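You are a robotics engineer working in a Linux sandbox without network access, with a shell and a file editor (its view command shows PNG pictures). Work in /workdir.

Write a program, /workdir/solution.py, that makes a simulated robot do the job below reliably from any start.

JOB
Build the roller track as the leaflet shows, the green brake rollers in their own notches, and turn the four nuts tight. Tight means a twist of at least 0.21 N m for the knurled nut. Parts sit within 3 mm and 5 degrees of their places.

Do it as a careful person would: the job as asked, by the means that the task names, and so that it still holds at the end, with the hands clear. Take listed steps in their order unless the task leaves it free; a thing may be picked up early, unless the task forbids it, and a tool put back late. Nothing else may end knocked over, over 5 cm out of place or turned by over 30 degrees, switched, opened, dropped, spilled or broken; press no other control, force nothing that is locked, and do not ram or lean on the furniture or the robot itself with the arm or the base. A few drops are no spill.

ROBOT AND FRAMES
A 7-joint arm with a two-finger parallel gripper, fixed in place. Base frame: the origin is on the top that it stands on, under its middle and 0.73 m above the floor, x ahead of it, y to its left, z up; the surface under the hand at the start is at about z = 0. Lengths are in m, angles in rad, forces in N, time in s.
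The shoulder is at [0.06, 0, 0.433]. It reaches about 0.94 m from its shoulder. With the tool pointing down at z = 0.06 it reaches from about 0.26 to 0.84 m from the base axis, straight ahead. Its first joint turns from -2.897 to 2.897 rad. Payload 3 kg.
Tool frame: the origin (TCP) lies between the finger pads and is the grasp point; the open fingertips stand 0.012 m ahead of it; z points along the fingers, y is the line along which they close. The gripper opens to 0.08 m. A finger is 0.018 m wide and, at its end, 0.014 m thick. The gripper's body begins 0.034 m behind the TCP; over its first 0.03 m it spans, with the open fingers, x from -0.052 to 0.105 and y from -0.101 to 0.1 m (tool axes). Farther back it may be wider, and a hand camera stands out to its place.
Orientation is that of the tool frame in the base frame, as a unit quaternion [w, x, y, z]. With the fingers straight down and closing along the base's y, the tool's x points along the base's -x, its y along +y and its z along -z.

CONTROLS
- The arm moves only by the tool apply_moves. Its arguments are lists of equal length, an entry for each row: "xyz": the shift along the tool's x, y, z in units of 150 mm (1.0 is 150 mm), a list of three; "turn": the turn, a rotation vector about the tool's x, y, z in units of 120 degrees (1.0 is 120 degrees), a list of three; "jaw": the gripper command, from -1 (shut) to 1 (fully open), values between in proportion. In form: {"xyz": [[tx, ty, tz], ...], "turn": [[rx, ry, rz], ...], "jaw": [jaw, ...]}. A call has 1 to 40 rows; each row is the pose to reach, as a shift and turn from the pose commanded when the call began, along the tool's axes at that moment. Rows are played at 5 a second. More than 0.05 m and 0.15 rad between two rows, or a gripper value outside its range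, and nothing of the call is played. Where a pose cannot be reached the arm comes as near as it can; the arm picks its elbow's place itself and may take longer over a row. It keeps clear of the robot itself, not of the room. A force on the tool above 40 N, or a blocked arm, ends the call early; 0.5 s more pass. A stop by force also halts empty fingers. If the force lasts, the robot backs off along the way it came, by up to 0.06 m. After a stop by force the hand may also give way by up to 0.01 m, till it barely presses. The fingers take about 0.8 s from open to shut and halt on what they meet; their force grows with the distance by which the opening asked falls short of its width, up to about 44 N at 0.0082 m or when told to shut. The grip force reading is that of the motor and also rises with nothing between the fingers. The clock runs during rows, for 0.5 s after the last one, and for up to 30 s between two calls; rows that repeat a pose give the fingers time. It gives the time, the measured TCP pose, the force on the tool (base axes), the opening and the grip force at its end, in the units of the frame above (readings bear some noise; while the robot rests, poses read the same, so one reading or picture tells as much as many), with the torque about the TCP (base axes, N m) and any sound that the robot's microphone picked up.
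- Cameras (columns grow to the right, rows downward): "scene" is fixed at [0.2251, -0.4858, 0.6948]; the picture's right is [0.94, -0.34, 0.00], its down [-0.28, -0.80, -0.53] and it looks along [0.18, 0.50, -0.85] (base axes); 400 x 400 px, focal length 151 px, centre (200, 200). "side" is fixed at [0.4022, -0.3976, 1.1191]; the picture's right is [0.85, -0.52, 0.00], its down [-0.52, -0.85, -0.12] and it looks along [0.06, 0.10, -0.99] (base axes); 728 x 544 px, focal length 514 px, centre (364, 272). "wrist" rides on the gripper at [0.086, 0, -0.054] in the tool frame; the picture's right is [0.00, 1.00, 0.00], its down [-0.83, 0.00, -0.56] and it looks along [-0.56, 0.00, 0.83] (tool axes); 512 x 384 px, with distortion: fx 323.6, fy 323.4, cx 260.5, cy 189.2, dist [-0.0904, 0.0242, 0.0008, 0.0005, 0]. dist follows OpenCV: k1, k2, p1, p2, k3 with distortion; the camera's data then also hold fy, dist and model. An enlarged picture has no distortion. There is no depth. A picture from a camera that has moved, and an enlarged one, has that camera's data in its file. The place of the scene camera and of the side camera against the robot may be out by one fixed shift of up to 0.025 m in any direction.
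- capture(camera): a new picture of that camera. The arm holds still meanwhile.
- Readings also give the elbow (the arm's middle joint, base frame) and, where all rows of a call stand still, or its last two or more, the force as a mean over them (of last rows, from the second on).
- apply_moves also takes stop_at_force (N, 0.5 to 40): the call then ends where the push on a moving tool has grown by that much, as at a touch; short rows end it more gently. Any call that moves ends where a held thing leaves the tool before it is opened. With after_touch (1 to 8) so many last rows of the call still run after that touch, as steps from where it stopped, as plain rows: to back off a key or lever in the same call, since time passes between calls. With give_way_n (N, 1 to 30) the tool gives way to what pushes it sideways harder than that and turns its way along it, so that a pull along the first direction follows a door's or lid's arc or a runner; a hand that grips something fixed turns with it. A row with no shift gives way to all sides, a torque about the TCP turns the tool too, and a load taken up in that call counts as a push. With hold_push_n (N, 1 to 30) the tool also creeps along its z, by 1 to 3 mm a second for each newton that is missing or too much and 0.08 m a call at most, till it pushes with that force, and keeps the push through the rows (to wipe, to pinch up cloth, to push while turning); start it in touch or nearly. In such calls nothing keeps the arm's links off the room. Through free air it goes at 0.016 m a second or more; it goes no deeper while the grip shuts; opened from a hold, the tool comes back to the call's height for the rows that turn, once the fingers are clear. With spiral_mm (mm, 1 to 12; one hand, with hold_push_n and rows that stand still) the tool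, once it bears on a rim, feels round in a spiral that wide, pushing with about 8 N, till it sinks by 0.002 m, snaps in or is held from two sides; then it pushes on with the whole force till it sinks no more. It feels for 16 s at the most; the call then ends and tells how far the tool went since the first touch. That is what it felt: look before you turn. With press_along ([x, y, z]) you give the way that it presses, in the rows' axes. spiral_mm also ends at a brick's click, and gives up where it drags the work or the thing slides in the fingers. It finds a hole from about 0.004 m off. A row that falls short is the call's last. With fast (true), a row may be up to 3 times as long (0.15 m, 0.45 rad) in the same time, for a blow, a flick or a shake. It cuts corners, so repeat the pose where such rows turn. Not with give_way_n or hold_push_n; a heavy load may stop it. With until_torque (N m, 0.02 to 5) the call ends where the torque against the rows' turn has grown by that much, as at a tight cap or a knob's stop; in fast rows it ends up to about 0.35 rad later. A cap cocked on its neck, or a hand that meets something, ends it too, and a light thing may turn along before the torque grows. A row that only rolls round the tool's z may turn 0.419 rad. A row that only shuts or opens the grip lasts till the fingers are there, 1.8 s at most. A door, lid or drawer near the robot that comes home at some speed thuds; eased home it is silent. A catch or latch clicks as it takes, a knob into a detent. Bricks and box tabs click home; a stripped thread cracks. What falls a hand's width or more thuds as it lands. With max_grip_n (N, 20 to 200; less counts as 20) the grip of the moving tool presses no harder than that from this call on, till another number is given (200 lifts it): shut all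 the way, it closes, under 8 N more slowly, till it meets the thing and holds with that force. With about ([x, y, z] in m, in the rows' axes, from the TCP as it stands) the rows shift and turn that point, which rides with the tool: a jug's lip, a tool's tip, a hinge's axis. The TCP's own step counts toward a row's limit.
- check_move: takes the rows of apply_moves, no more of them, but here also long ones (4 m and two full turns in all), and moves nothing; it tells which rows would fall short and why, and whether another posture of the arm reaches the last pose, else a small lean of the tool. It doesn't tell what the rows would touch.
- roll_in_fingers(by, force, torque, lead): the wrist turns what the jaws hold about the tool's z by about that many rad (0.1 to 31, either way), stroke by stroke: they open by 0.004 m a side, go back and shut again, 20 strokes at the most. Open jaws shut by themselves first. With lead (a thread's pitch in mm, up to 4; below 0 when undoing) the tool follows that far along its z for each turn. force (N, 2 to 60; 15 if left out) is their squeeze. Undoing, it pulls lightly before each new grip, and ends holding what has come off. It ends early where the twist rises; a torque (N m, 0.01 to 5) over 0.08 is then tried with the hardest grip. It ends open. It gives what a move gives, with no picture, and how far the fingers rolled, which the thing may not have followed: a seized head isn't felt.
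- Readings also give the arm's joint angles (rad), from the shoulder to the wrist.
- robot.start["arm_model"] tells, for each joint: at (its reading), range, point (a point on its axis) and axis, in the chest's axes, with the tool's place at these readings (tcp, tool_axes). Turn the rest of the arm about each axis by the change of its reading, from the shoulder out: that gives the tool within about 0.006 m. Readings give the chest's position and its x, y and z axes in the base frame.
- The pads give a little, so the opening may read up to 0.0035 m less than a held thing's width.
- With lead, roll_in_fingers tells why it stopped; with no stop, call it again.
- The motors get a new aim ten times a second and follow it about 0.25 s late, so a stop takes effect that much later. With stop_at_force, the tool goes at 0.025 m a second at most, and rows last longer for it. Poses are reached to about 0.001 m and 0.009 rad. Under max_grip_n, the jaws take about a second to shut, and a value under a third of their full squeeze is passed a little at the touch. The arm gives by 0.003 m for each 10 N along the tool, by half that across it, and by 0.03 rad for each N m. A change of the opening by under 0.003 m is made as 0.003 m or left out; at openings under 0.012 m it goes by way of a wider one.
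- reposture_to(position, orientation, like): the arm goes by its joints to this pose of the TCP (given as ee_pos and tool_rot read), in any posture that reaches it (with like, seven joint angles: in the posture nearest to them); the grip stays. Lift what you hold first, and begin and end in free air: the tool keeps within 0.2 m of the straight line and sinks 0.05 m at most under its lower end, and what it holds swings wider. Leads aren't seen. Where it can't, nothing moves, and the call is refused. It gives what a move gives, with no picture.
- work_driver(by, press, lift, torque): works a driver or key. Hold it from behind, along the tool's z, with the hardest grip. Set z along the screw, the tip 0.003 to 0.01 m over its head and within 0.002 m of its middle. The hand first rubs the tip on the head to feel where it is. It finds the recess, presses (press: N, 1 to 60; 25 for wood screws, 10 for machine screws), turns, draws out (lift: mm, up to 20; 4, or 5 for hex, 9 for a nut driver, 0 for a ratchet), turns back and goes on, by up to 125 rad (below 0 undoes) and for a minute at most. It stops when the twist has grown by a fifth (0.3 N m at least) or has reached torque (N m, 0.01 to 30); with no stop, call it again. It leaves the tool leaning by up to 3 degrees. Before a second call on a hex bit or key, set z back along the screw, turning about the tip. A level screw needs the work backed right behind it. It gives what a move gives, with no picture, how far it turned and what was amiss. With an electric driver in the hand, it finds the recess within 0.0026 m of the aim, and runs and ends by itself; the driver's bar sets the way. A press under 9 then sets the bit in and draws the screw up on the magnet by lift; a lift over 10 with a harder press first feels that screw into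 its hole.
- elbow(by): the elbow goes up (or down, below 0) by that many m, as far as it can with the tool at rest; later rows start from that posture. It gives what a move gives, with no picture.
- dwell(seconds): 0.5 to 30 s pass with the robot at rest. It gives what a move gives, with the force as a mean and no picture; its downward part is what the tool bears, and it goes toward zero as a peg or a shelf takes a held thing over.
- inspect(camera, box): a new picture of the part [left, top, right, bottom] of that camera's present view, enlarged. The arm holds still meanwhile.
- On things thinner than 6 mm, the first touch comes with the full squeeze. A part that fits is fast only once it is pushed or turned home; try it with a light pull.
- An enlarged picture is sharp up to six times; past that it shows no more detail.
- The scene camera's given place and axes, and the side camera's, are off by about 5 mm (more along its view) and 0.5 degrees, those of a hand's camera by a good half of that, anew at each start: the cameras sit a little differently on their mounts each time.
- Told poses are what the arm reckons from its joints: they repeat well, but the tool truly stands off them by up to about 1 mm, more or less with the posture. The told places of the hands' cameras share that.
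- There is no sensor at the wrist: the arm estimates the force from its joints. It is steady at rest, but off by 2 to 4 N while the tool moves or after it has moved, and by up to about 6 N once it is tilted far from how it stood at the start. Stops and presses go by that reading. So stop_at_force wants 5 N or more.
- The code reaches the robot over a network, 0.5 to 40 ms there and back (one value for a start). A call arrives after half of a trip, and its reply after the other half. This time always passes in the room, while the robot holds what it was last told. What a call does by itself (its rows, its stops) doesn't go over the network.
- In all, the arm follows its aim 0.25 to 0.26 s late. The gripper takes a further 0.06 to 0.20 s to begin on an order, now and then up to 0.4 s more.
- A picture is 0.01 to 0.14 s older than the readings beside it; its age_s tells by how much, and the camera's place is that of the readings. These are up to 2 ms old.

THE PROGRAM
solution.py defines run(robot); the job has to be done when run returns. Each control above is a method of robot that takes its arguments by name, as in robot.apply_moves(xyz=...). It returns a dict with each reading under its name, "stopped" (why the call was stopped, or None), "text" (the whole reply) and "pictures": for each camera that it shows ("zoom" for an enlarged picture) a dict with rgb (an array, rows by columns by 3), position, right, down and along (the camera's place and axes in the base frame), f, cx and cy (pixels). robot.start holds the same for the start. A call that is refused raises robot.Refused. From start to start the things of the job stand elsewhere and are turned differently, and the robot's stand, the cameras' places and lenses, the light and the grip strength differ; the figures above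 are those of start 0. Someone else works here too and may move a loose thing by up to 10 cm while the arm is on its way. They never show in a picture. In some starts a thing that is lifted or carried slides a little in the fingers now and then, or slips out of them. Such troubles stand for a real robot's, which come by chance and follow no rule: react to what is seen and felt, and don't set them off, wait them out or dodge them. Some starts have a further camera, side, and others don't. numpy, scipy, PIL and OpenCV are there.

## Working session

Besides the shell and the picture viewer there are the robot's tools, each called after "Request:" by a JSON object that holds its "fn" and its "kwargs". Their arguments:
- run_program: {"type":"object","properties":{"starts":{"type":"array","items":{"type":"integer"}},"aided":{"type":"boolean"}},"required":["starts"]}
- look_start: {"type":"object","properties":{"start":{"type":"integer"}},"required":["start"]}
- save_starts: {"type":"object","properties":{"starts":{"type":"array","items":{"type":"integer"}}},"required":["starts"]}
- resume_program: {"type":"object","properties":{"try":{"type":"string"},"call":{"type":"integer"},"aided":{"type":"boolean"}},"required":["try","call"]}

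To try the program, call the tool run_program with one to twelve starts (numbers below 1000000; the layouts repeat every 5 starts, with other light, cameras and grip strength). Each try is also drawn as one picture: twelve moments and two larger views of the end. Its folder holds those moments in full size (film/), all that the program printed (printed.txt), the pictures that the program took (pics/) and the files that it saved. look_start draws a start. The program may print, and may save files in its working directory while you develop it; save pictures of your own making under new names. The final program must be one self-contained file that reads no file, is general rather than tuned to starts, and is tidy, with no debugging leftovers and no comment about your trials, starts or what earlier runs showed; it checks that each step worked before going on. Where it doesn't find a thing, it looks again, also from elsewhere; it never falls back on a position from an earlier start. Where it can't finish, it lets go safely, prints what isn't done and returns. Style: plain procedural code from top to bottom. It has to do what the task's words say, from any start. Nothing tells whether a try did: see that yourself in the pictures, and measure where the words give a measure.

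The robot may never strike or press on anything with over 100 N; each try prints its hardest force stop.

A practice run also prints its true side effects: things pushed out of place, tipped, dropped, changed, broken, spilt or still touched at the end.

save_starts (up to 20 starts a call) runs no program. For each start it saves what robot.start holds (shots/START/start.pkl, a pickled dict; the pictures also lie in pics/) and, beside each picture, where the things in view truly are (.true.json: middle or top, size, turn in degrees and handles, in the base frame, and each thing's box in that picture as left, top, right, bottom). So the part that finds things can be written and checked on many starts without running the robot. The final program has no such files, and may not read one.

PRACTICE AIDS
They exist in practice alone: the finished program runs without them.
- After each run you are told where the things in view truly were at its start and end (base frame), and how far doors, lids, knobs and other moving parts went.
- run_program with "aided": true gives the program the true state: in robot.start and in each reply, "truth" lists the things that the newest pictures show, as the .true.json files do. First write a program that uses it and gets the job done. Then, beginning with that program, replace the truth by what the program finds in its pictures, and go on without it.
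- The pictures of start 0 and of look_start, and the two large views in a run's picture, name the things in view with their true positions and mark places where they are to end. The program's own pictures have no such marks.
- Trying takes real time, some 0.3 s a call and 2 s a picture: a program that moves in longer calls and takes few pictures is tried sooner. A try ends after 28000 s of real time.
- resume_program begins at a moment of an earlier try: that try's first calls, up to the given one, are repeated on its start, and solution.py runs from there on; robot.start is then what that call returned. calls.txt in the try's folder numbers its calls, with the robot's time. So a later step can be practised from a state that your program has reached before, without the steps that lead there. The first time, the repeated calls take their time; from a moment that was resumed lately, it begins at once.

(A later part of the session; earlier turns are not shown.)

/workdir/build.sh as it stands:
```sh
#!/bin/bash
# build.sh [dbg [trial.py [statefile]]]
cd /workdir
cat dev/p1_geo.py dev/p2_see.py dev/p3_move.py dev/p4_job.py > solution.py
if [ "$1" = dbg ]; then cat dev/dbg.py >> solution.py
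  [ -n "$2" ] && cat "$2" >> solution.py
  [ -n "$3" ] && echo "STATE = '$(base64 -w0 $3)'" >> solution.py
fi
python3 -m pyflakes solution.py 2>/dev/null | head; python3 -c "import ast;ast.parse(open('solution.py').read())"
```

```bash
cd /workdir; sed -n 1,330p dev/p4_job.py
```

```text
# ---------------------------------------------------------------- finding things

# Views of the bench: the point looked at (along the frame and behind it), the distance and the tilt.
NEAR_VIEWS = [(0.33, -0.07, 0.4, 0.45), (0, -0.05, 0.45, 0.45), (-0.3, -0.05, 0.33, 0), (-0.46, -0.1, 0.33, 0)]
FAR_VIEWS = [(-0.37, -0.3, 0.42, 0.45), (0, -0.35, 0.42, 0.45), (0.25, -0.28, 0.4, 0.45), (0, 0.05, 0.3, 0.2)]


def look_at(robot, target, away, yaw, tilt=0.0):
    """A picture of a target, from as near to the place asked for as the leaflet and the arm's reach allow."""
    tool = viewpoint(target, away, yaw, tilt)
    while clearance(apply(tool, HAND), leaflet()) < 0.015:
        tool = pose(-0.005 * bench()[:3, 1]) @ tool
    travel(robot, within_reach(tool))
    untwist(robot)
    return look(robot)


def frames_in(view):
    return [raised(between(*guess), -0.02) for guess in guesses(view, FRAME, 0.02, [])]


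def find_frame(robot):
    """Finds the frame and, from several sides of it, calibrates the hand camera."""
    hints = [T[:3, 3] for T in frames_in(look(robot, 'scene'))]
    sweep = [np.array([np.cos(a), np.sin(a), 0]) * 0.55 for a in (-0.4, -1.0, 0.2, 0.8)]
    sides = ((0.08, 0.3, -2.3, 0.3), (-0.05, 0.24, -QUARTER, 0), (0.1, 0.22, 0, 0), (-0.11, 0.22, 0, 0))
    for place in hints + sweep:
        tool = within_reach(viewpoint(place, 0.45, QUARTER, 0.45))
        move(robot, *[raised(T, max(0.0, 0.38 - T[2, 3])) for T in (now['tool'], tool)])
        views = [look(robot)]
        for rough in frames_in(views[0]):
            now['frame'], agreement = fit(views[:1], FRAME, rough, (0.03, 0.03, 0.01, 0, 0, 0.1))
            if agreement < 0.5:
                continue
            now['ahead'] = heading(now['frame']) % np.pi - QUARTER
            now['ahead'] += np.pi if now['ahead'] < YAWS[1] - np.pi else 0
            for along, away, turn, tilt in sides:
                views.append(look_at(robot, on_bench(along, 0, 0.03), away, now['ahead'] + turn, tilt))
            flips = [level((*now['frame'][:2, 3], 0), heading(now['frame']) + turn) for turn in (0, np.pi)]
            best = max(flips, key=lambda T: calibrate(views, T)[1])
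            now['frame'], agreement = calibrate(views, best)
            if agreement > 0.8:
                return True
            now['mount'] = np.eye(4)
            break
    return False


def read_leaflet(robot):
    """The notches of the green rollers, counted from the end stop."""
    places = (0, 0.23, 0.42, 0), (0.15, 0.2, 0.36, 0.2), (-0.15, 0.2, 0.36, -0.2), (0.3, 0.3, 0.5, -0.5)
    for along, back, away, turn in places:
        view = look_at(robot, on_bench(along, back, 0.12), away, now['ahead'] + turn)
        for uv in drawings(view)[:4]:
            notches = read_drawing(look_closer(robot, view, uv))
            if notches:
                return notches
    return None


def survey(robot):
    """Looks over the bench for the loose parts; while rollers are missing, also closely round those seen."""
    for along, back, away, tilt in NEAR_VIEWS:
        take_stock(look_at(robot, on_bench(along, back), away, now['ahead'], tilt), [STEEL, GREEN, STOP, RAIL, NUT])
    for T in loose(GREEN) + loose(STEEL):
        if len(loose(GREEN) + loose(STEEL)) < len(NOTCHES):
            take_stock(overlook(robot, STEEL, T), [STEEL, GREEN])


def next_of(part):
    """The loose part to fetch next: from the frame outward, those near the robot late and fallen ones last."""
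    def rank(T):
        return not at_rest(part, T, 0.008), distance(T, now['frame']) - 0.5 * norm(T[:2, 3] - SHOULDER[:2])
    return min(loose(part), key=rank)


def turned_for_hand(part, T, liked):
    """Of the poses that look the same for a part, the one that the hand takes best, facing near liked."""
    turns = [liked - heading(T)] if part is NUT else [0, np.pi]
    options = [T @ level((0, 0, 0), turn) for turn in turns]
    return min(options, key=lambda U: abs(heading(U) - liked) + (0 if YAWS[0] < heading(U) < YAWS[1] else 9))


def overlook(robot, part, T, side=None):
    """A picture of a whole part from above its near end and to one side of it."""
    liked = now['ahead'] - (0 if part is NUT else 0.7)
    T = level(T[:3, 3], liked if part is NUT else liked + (heading(T) - liked + QUARTER) % np.pi - QUARTER)
    if side is None:
        to_frame, to_robot = np.sign(apply(inv(T), [now['frame'][:3, 3], SHOULDER])[:, 1])
        side = -0.05 * to_frame if part is RAIL else 0.09 * to_frame if part is STOP else -0.04 * to_robot
    eye = apply(T, (-part['size'][0] / 2 - 0.045, side, max(0.18, 0.6 * part['size'][0])))
    return look_at(robot, eye, 0, np.clip(heading(T), *YAWS))


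def locate(robot, part, hint):
    """The pose of a part that lies near the hint as it was laid out, and a close picture of it."""
    for _ in range(3):
        view = overlook(robot, part, hint)
        forget(part, hint)
        known = loose(part)
        take_stock(view, [part])
        new = [T for T in loose(part) if not any(overlap(part, T, U) for U in known)]
        if not new:
            break
        found = min(new, key=lambda T: distance(T, hint))
        if distance(found, hint) < 0.025 and in_sight(view, ends(part, found)):
            forget(part, found)
            return found, [view]
        hint = found
    return None, None


def examine(robot, part, hint):
    """The pose of a part that may lie anyhow near the hint, and pictures of it from above and from both sides."""
    length = part['size'][0]
    for _ in range(3):
        views = [overlook(robot, part, hint, side * (0.055 + 0.1 * length)) for side in (-1, 0, 1)]
        found = detect_astray(views, part, hint, 0.05 + length / 4, 0.45)
        if not found:
            break
        end_shows = any(in_sight(view, end[None]) for view in views for end in ends(part, found[0]))
        if distance(found[0], hint) < 0.04 and end_shows:
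            return found[0], views
        hint = found[0]
    return None, None


def search(robot, part, hint):
    """Like examine, for a part that has fallen or been moved: looks round the hint, then all over the bench."""
    hint = level((*hint[:2, 3], np.median(part['heights'])))
    aims = [(hint[:3, 3], 0.28 + part['size'][0] / 2, now['ahead'] + turn, 0) for turn in (0, -1.2)]
    aims += [(on_bench(along, back), away, now['ahead'], tilt) for along, back, away, tilt in NEAR_VIEWS + FAR_VIEWS]
    for aim_at in aims:
        sightings = detect_astray([look_at(robot, *aim_at)], part, hint, 1.5, 0.35)[:3]
        for sighting in sorted(sightings, key=lambda T: distance(T, hint)):
            found, views = examine(robot, part, sighting)
            if found is not None:
                return found, views
    return None, None


# ---------------------------------------------------------------- picking up and setting down

def in_fingers(part, held):
    """A held part's pose in the tool's axes, centred and squared by the fingers."""
    axis = held[:3, 2] if part is NUT else held[:3, 0] * -np.sign(held[0, 0])
    pitch = np.arctan2(-axis[0], -axis[2]) if part is NUT else np.arctan2(axis[2], -axis[0])
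    return pose(held[:3, 3] * (1, 0, 1)) @ DOWN @ pose(turn=(0, pitch, 0))


def upright_tilt(held):
    """The hand's tilt that brings a held nut as near to upright as it can, and the nut's tilt then."""
    pitch = np.arctan2(-held[0, 2], -held[2, 2])
    tilt = np.clip(-pitch, -0.5, 0.8)
    return tilt, abs(pitch + tilt)


def nut_grips(T):
    """The ways to take a nut; steep ones reach in under the robot's stand, or turn a fallen nut over."""
    turns = np.radians(np.arange(0, 360, 5 if abs(T[2, 2]) > 0.95 else 180))
    tilts = both_ways(0.15, 0.3, 0.4, 0.5, 0.6) + [0.7, 0.8]
    for yaw, tilt in itertools.product(np.arctan2(T[1, 2], T[0, 2]) + turns, tilts):
        for short in (0.004, 0.008, 0.0105) if abs(tilt) > 0.2 else [0]:
            place = apply(level(T[:3, 3], yaw), (short * np.sign(tilt), 0, NUT['rise'] + 0.004 * abs(tilt)))
            tool = hand(place, yaw, tilt)
            yield 2 * abs(tilt) + 50 * short + 6 * max(0.3, upright_tilt(inv(tool) @ T)[1]), tool, NUT['size'][1]


def stop_grips(T):
    """The ways to take the end stop: by its faces, which the closing fingers turn square, or else by its edges."""
    for turn, tilt in itertools.product((0, np.pi), both_ways(0.15, 0.3)):
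        for lean in both_ways(0.2, 0.4, 0.55, 0.7, 0.8, 0.9):
            top = T @ level((0, 0, 0.0235), turn) @ pose(turn=(lean, 0, 0))
            tool = top @ hand((0, 0, 0.012 - 0.0095 * np.cos(lean)), 0, tilt)
            yield abs(lean) + 2 * abs(tilt) + 2 * (1 + tool[2, 2]), tool, STOP['size'][1] + 0.02 * abs(np.sin(lean))
        for shift in both_ways(0.02, 0.04):
            flat = T @ level((shift, 0, 0), turn) @ pose(turn=(QUARTER, 0, 0))
            for face in (flat, flat @ pose(turn=(0, np.pi, 0))):
                yield 3 + 2 * abs(tilt) + 3 * abs(shift), face @ hand((0, 0, 0.0093), 0, tilt), 0.066


def long_grips(part, T):
    """The ways to take a rail, also off its middle, or a roller, also at a slant."""
    leans, tilts, shifts, lifts = [0], [0], both_ways(0.02, 0.036, 0.05, 0.07), (0, 0.003)
    if is_roller(part):
        leans, tilts = both_ways(0.12, 0.25, 0.38, 0.46, 0.54), both_ways(0.12, 0.2, 0.28)
        shifts, lifts = [0], (0, 0.004, 0.0065)
    for turn, lean, tilt, shift, lift in itertools.product((0, np.pi), leans, tilts, shifts, lifts):
        tool = T @ level((shift, 0, lift), turn) @ pose(turn=(lean, 0, 0)) @ hand((0, 0, part['rise']), 0, tilt)
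        yield abs(lean) + 2 * abs(tilt) + 3 * abs(shift) + 7000 * lift ** 2, tool, part['size'][1]


def grips(part, T):
    return nut_grips(T) if part is NUT else stop_grips(T) if part is STOP else long_grips(part, T)


def room_for(tool, opening, around):
    """How far the wrist, the hand and the fingers stay from these obstacles."""
    x, y, _ = apply(inv(tool), SHOULDER)
    wrist = clearance(apply(tool @ level((0, 0, 0), np.arctan2(y, x)), WRIST), around) - 0.012
    around = near(tool, around, 0.15) + BENCH_TOP
    fingers = dots(finger_solids(opening), 0.008)
    return min(wrist, clearance(apply(tool, HAND), around) - 0.002, clearance(apply(tool, fingers), around))


def park(robot):
    """Goes up in front of the frame, where the arm's joints are far from their ends."""
    travel(robot, within_reach(hand(on_bench(0, -0.12, 0.25), now['ahead'] - QUARTER)))


def handiest(robot, options, around):
    """Of (cost, tool's pose, width) options, the best that has room and can be reached, and the opening for it."""
    options = [option for option in options if YAWS[0] < facing(option[1]) < YAWS[1] and option[1][2, 2] < -0.6]
    ranked, rooms = [], {}
    for k, (cost, tool, width) in enumerate(options):
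        cost += strain(tool) + 0.05 * abs(facing(tool) - now['ahead'] + 0.4)
        cost += 0.3 * sum(distance(tool, T) < 0.005 and norm(difference(tool, T)[1]) < 0.1 for T in now['missed'])
        for spare, room in [*itertools.product((0.012, 0.007, 0.004), (0.002, 0)), (0.004, -0.003)]:
            ranked.append((cost + 0.0006 / spare - 60 * room, k, width + spare, room))
    for _ in range(2):
        refused = set()
        for _, k, opening, room in sorted(ranked):
            tool = options[k][1]
            if k in refused or len(refused) > 150:
                continue
            if (k, opening) not in rooms:
                rooms[k, opening] = room_for(tool, opening, around + STAND)
            if rooms[k, opening] > room:
                if reachable(robot, backed(tool, 0.035), tool):
                    return tool, opening
                refused.add(k)
        if refused:
            park(robot)
    return None, None


def drag_clear(robot, part, T):
    """Presses the shut fingers on a part that cannot be gripped, and drags it a little toward open ground."""
    body, around = apply(T, dots(part['solids'], 0.01)), obstacles()
    top = T[:3, 3] + (0, 0, np.ptp(part['solids'][0], axis=0).min() / 2 + 0.012)
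    turns = np.arange(0, 2 * np.pi, np.pi / 8)
    options = [(abs(tilt), hand(top, heading(T) + turn, tilt), 0) for turn in turns for tilt in both_ways(0.3, 0.6)]
    goal = handiest(robot, options, around)[0]
    ways = [apply(level((0, 0, 0), heading(T) + turn), (0.016 if part is NUT else 0.03, 0, 0)) for turn in turns]
    rooms = [gaps(np.vstack([body + way / 2, body + way]), around + STAND).min(0).clip(max=0.02) for way in ways]
    way = ways[np.argmax([room.mean() + min(room.min(), 0) for room in rooms])]
    jaws(robot, 0)
    if goal is not None and travel(robot, raised(goal, 0.035)):
        lower(robot, goal[2, 3] - 0.006, step=0.002)
        move(robot, *[now['tool']] * 4, pose(way) @ now['tool'], step=0.003, **pressing_down(8))
        move(robot, over(now['tool']), step=0.015)


def last_look(robot, part, expected, views, around):
    """The pose of a part just under the hand, if it shows about where it was seen before."""
    view = look(robot)
    if at_rest(part, expected) and not hidden(view['camera'][:3, 3], expected[None, :3, 3], around).any():
        start = level((*expected[:2, 3], part['rest']), heading(expected))
        T, agreement = fit([view], part, start, np.multiply(part['play'], (1, 1, 0, 1, 0, 1)), around, 0.006)
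    else:
        T, agreement = fit(views + [view], part, expected, part['stray'], around, 0.004)
        T = supported(part, T)
    return T if agreement > (0.35 if distance(T, expected) < 0.004 else 0.6) else None


def pick(robot, part, expected, views):
    """Takes a located part; tells whether the fingers have it. A grip that can't be made is noted as missed."""
    around = obstacles()
    goal, opening = handiest(robot, grips(part, expected), around)
    if goal is None:
        if not nest_round(part, expected):
            drag_clear(robot, part, expected)
        return False
    hover = next((by for by in (0.035, 0.05) if room_for(backed(goal, by), 0.08, around) > 0.002), 0.07)
    now['missed'].append(goal)
    if not travel(robot, backed(goal, hover)):
        return False
    if span(goal) > 0.68:
        note(robot.elbow(by=0.1))
    T = last_look(robot, part, expected, views, around)
    if T is None:
        move(robot, backed(goal, hover + 0.035))
        T = last_look(robot, part, expected, views, around)
    if T is None:
        return False
    goal = pose(T[:3, 3] - expected[:3, 3]) @ goal if part is NUT else T @ inv(expected) @ goal
    jaws(robot, opening)
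    settle(robot, backed(goal, 0.03))
    if is_roller(part):  # as deep as it goes; it is enough if the fingertips come level with the axis
        goal = backed(goal, min(0.0, part['rise'] - (inv(goal) @ T)[2, 3]))
    move(robot, goal, step=0.004, stop_at_force=9)
    blocked = distance(now['tool'], goal) > (0.009 if is_roller(part) else 0.004)
    if not blocked:
        jaws(robot, 0)
        held = inv(now['tool']) @ T
        now['held'] = dict(part=part, pose=held if now['width'] > 0.05 else in_fingers(part, held))
        if holding():
            now['missed'].pop()
            move(robot, raised(now['tool'], 0.012), backed(raised(now['tool'], 0.012), 0.02))
        if holding():
            return True
        now['held'] = None
        jaws(robot, max(opening, now['width'] + 0.006))
    move(robot, backed(now['tool'], hover))
    if blocked and not nest_round(part, T):
        drag_clear(robot, part, T)
    return False


def let_go(robot):
    """Opens the fingers just enough, and draws them straight out."""
    part = now['held']['part']
    jaws(robot, max(part['size'][1], now['width']) + (0.004 if is_roller(part) else 0.009))
    now['held'] = None
    move(robot, backed(now['tool'], 0.03), step=0.015)
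    jaws(robot, 0.08)


def resting_places():
    """The ways to set the held part down: into an empty nest, or upright on the free bench where the rails lay.

    The end stop, if held by its edges, is laid on the last two rollers, its top edge standing out for a finger.
    """
    part, held, width = now['held']['part'], now['held']['pose'], now['width']
    if width > 0.05:
        flat = now['frame'] @ level((NOTCHES[-1] + 0.009, 0, 0.053)) @ pose(turn=(0, -QUARTER, 0))
        yield from ((0, flat @ level((0, 0, 0), side * QUARTER) @ inv(held), width) for side in SIDES)
        return
```

```bash
cd /workdir; sed -n 331,620p dev/p4_job.py
```

```text
    body, around = dots(part['solids'], 0.01), obstacles()
    turns = np.arange(0, 2 * np.pi, np.pi / 4 if part is NUT else np.pi)
    for kind, T in now['nests'] + now['loose']:
        T, usable = level((*T[:2, 3], kind['rest']), heading(T)), at_rest(kind, T)
        empty = not any(overlap(part, T, U) for U in loose(kind))
        if usable and empty and part['nest'] and kind['size'] == part['size']:
            yield from ((0, T @ level((0, 0, 0), turn) @ inv(held), width) for turn in turns)
        if usable and kind is RAIL:
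            for along, across, turn in itertools.product(both_ways(0.06, 0.12), both_ways(0.03, 0.06), turns):
                tool = hand(apply(T, (along, across, 0)), heading(T) + turn, upright_tilt(held)[0])
                tool = raised(tool, -apply(tool @ held, np.vstack(part['solids']))[:, 2].min())
                if clearance(apply(tool @ held, body), around) > 0.03:
                    yield 1 + abs(np.sin(turn)) + abs(norm(tool[:2, 3]) - 0.55) + 4 * abs(across), tool, width


def set_down(robot):
    """Sets the held part down where it can be gripped anew, and tells where it is left."""
    part = now['held']['part']
    goal = handiest(robot, resting_places(), obstacles())[0]
    if goal is None:
        goal = raised(now['tool'], -now['tool'][2, 3])
    elif travel(robot, raised(goal, part['entry'] + 0.01)) and holding():
        settle(robot, raised(goal, part['entry'] + 0.01))
    if holding():
        lower(robot, goal[2, 3] - 0.003, step=0.002)
    place = now['tool'] @ now['held']['pose']
    let_go(robot)
    return place


def roll_over(robot):
    """Rolls the rail under the hand over one edge, with a fingertip pressed on its top near that edge."""
    jaws(robot, 0.045)
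    edge = level((*now['tool'][:2, 3], 0), facing(now['tool'])) @ pose((0, 0.009, 0))
    tips = [apply(edge @ pose(turn=(-turn, 0, 0)), (0, -0.0035, 0.02)) for turn in np.linspace(0, 1.2, 13)]
    arc = [hand(tip, heading(edge)) @ pose((0, -now['width'] / 2, -0.01)) for tip in tips]
    if settle(robot, raised(arc[0], 0.008)):
        move(robot, *arc, step=0.002)
    jaws(robot, 0.06)
    move(robot, raised(now['tool'], 0.04), step=0.015)


# ---------------------------------------------------------------- putting in

def see_held(view):
    """Measures how the held part has slid or swung in the fingers."""
    part = now['held']['part']
    expected = now['tool'] @ now['held']['pose']
    for sunk, pitch in itertools.product((0, 0.01), both_ways(0.15, 0.3)):
        T, agreement = fit([view], part, raised(expected, -sunk) @ pose(turn=(0, pitch, 0)), part['slide'], slack=0.008)
        if agreement > 0.55:
            shift, turn = difference(expected, T)
            if max(norm(shift), 0.06 * norm(turn)) > part['blur']:
                now['held']['pose'] = inv(now['tool']) @ T
            return


def aim(view, seat):
    """The tool's pose that puts the held part into its seat, by a picture of both."""
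    see_held(view)
    held = now['held']
    in_front = obstacles()[len(FRAME['solids']):] + blocks(now['tool'] @ held['pose'], held['part']['solids'])
    frame, agreement = fit([view], FRAME, now['frame'], (0.0002, 0.0002, 0, 0, 0, 0.0003), in_front, 0.002)
    return (frame if agreement > 0.6 else now['frame']) @ seat @ inv(held['pose'])


def feel_in(robot, part, height):
    """Presses lightly and feels round for the seat; a rail with one end on its stud swings about that end."""
    if part is not RAIL or now['tool'][2, 3] > height + 0.025:
        move(robot, now['tool'], now['tool'], spiral_mm=3 if part is RAIL else 6, **pressing_down(12))
    if part is RAIL and holding() and now['tool'][2, 3] > height + part['drop']:
        see_held(look(robot))
        holes = apply(now['tool'] @ now['held']['pose'], [mark.mean(0) for mark, _ in part['marks']])
        pivot = holes[holes[:, 2].argmin()]
        turns = np.repeat([1, 2, 1, 0, -1, -2, -1, 0], 3) * 0.009
        move(robot, *[level(pivot, turn) @ pose(-pivot) @ now['tool'] for turn in turns], **pressing_down(12))


def insert(robot, seat):
    """Carries the held part to a seat, given in the frame's axes, and lowers it in."""
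    part = now['held']['part']
    liked = now['ahead'] - (QUARTER if part is RAIL else 0)
    seat = inv(now['frame']) @ turned_for_hand(part, now['frame'] @ seat, liked)
    for _ in range(3 if part is RAIL else 2):
        if not travel(robot, within_reach(over(now['frame'] @ seat @ inv(now['held']['pose'])))) or not holding():
            return False
        goal = aim(look(robot), seat)
        above = raised(goal, part['entry'] + 0.004)
        if not move(robot, above, step=0.005, stop_at_force=15) and settle(robot, above):
            lower(robot, goal[2, 3] - part['drop'] - 0.002)
            if holding() and now['tool'][2, 3] > goal[2, 3] + part['drop']:
                feel_in(robot, part, goal[2, 3])
            off = now['tool'][:3, 3] - goal[:3, 3]
            square = part is NUT or abs(facing(now['tool']) - facing(goal)) < 0.025
            if holding() and abs(off[2]) < part['drop'] and norm(off[:2]) < 0.006 and square:
                return True
        if not holding():
            return False
        caught = move(robot, raised(now['tool'], above[2, 3] - now['tool'][2, 3]), step=0.004, stop_at_force=20)
        if caught and part is NUT:
            return holding()
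    return False


def sits_right(robot, part, seat):
    """Checks in a picture, and failing that from farther off, that a part lies in its seat."""
    goal = now['frame'] @ seat
    along = 0 if part is RAIL else 0.003
    play = (0.0005, 0.0005, 0.005, 0, 0, 0) if part is NUT else (along, 0.003, 0.003, 0, 0.03, 0.03)
    others = [block for block in obstacles() if part is not NUT or clearance(goal[None, :3, 3], [block]) > 0]
    for afar in (part is STOP, True):
        view = overlook(robot, part, goal) if afar else look(robot)
        T, agreement = fit([view], dict(part, tint=None) if part is NUT else part, goal, play, others, 0.003)
        shift, turn = difference(goal, T)
        if agreement > 0.5 and np.abs(shift).max() < (0.0025 if part is NUT else 0.004) and norm(turn) < 0.05:
            return True
    return False


def stroke_at(seat):
    """The hand's headings at both ends of a stroke; beside the end stop the fingers have room to one side only."""
    along, across = seat[:2, 3]
    if along < 0:
        return now['ahead'] + SWING, now['ahead'] - SWING
    middle = now['ahead'] - np.sign(across) * (SWING / 2 + 0.05)
    return middle + SWING / 2, middle - SWING / 2


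def spin(robot, stroke):
    """One quick stroke with a light grip, for a nut that still runs freely."""
    turns = np.linspace(0, stroke, 2 + int(stroke / 0.4)).tolist()
    rows = [(turn, 0.023) for turn in turns + turns[-1:]] + [(turn, 0.036) for turn in turns[::-1] + turns[:1]]
    note(robot.apply_moves(xyz=[[0, 0, 0]] * len(rows), jaw=[jaw_for(opening) for _, opening in rows],
                           turn=[[0, 0, turn / np.radians(120)] for turn, _ in rows]))


def wring(robot):
    """Turns the gripped nut in small steps and lets go of it; gives the greatest twist that it took."""
    twists = []
    for _ in range(15):
        move(robot, now['tool'] @ pose(turn=(0, 0, SWING / 15)))
        twists.append(now['reply']['torque'][2])
    jaws(robot, 0.036)
    return np.convolve(twists, np.ones(3) / 3, 'valid').max() - now['reply']['torque'][2]


def centred(robot, goal):
    """Brings the open fingers back round the nut for the next stroke."""
    move(robot, goal)
    if distance(now['tool'], goal) > 0.002:
        settle(robot, goal)
    return distance(now['tool'], goal) < 0.004


def tighten(robot, seat):
    """Runs a nut down its stud, then wrings it with the full grip till the twist is well past what is asked.

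    Tells whether the fingers found a nut there, and the twist reached.
    """
    first, last = stroke_at(seat)
    start = hand(apply(now['frame'] @ seat, (0, 0, 0.008)), first)
    now['held'], there, twist = None, True, 0.0
    jaws(robot, 0.036)
    for turns in [THREAD / PITCH] + [0.5] * 8:
        for _ in np.arange(0, 2 * np.pi * turns, first - last):
            if centred(robot, start):
                spin(robot, first - last)
        if centred(robot, start) and settle(robot, start):
            jaws(robot, 0)
            there = now['width'] > 0.02
            twist = max(twist, wring(robot)) if there else 0.0
        if not there or twist > 1.5 * TIGHT:
            break
    jaws(robot, 0.036)
    move(robot, raised(now['tool'], 0.03), step=0.015)
    jaws(robot, 0.08)
    return there, twist


def find(robot, part, lost):
    """The pose of the part to fetch, and pictures of it: the one that was lost at a place, or else the next."""
    found, views = search(robot, part, lost) if lost is not None else (None, None)
    if found is not None:
        return found, views
    hint = now['frame']
    for _ in range(6):
        if found is None and loose(part):
            hint = next_of(part)
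            found, views = locate(robot, part, hint)
    if found is None and lost is None:
        found, views = search(robot, part, hint)
    if found is not None and at_rest(part, found):
        now['nests'].append((part, found))
    return found, views


def install(robot, part, seat):
    """Fetches a part of this kind and fits it; what is lost on the way is looked for and fetched again."""
    goal, lost = now['frame'] @ seat, None
    for attempt in range(12):
        now['held'] = None
        jaws(robot, 0.08)
        lost, views = find(robot, part, lost)
        if lost is None:
            return False
        if not pick(robot, part, lost, views):
            if attempt % 4 == 3:
                now['loose'].append((part, lost))
                lost = None
            continue
        on_side = part is RAIL and now['width'] < 0.0184
        steep = part is NUT and now['held']['pose'][2, 2] > -0.98
        flat = now['width'] > 0.05
        if on_side or steep or flat or not insert(robot, raised(seat, THREAD if part is NUT else 0)):
            lost = set_down(robot) if holding() else now['tool'] @ now['held']['pose']
            if on_side and lost[2, 3] < 0.013:
                roll_over(robot)
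            continue
        lost = goal
        if part is NUT:
            there, twist = tighten(robot, seat)
            if there:
                if twist < TIGHT or not sits_right(robot, part, seat):
                    now['faults'].append('tightening a nut')
                now['placed'].append((part, goal))
                return True
        else:
            let_go(robot)
            if sits_right(robot, part, seat):
                now['placed'].append((part, goal))
                return True
    return False


# ---------------------------------------------------------------- the job

def steps(greens):
    """The leaflet's steps, each a list of parts with their seats in the frame's axes."""
    order = range(8) if max(greens) >= 3 else range(7, -1, -1)
    rollers = [(GREEN if k in greens else STEEL, level((NOTCHES[k], 0, 0.036), QUARTER)) for k in order]
    stop = [(STOP, level((SLOT, 0, 0.049), QUARTER))]
    rails = [(RAIL, level((0, s * 0.081, WALL_TOP + 0.009))) for s in SIDES]
    rails.sort(key=lambda rail: -(inv(bench()) @ now['frame'] @ rail[1])[1, 3])
    nuts = [(NUT, level((x, y, 0.071))) for x, y in STUDS]
    return [rollers, stop, rails, nuts]


def build(robot):
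    """Does the job, and tells what is left undone. A part that can't be fitted is tried again at its step's end."""
    if not find_frame(robot):
        return ['everything, as the frame was not found']
    greens = read_leaflet(robot)
    if greens is None:
        return ['everything, as the leaflet could not be read']
    survey(robot)
    undone = []
    for step in steps(greens):
        for _ in range(0 if undone else 2):
            step = [(part, seat) for part, seat in step if not install(robot, part, seat)]
        undone += [part['name'] for part, _ in step]
    park(robot)
    return undone + now['faults']


def run(robot):
    note(robot.start)
    now['shapes'] = {camera: shot['rgb'].shape[:2] for camera, shot in robot.start['pictures'].items()}
    try:
        undone = build(robot)
    except robot.Refused as refusal:
        undone = [f'all that follows a refused call ({refusal})']
        if holding():
            set_down(robot)
    print('Not done: ' + ', '.join(undone) if undone else 'The track is built and its nuts are tight.')
```

```bash
cd /workdir; ./build.sh; cp solution.py dev/solution_clean_c12a.py; ./build.sh dbg; wc -l solution.py; df -h /workdir | tail -1; du -sh runs
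```

```text
1682 solution.py
/dev/vda        252G  8.8G   73G  11% /
7.2G	runs
```

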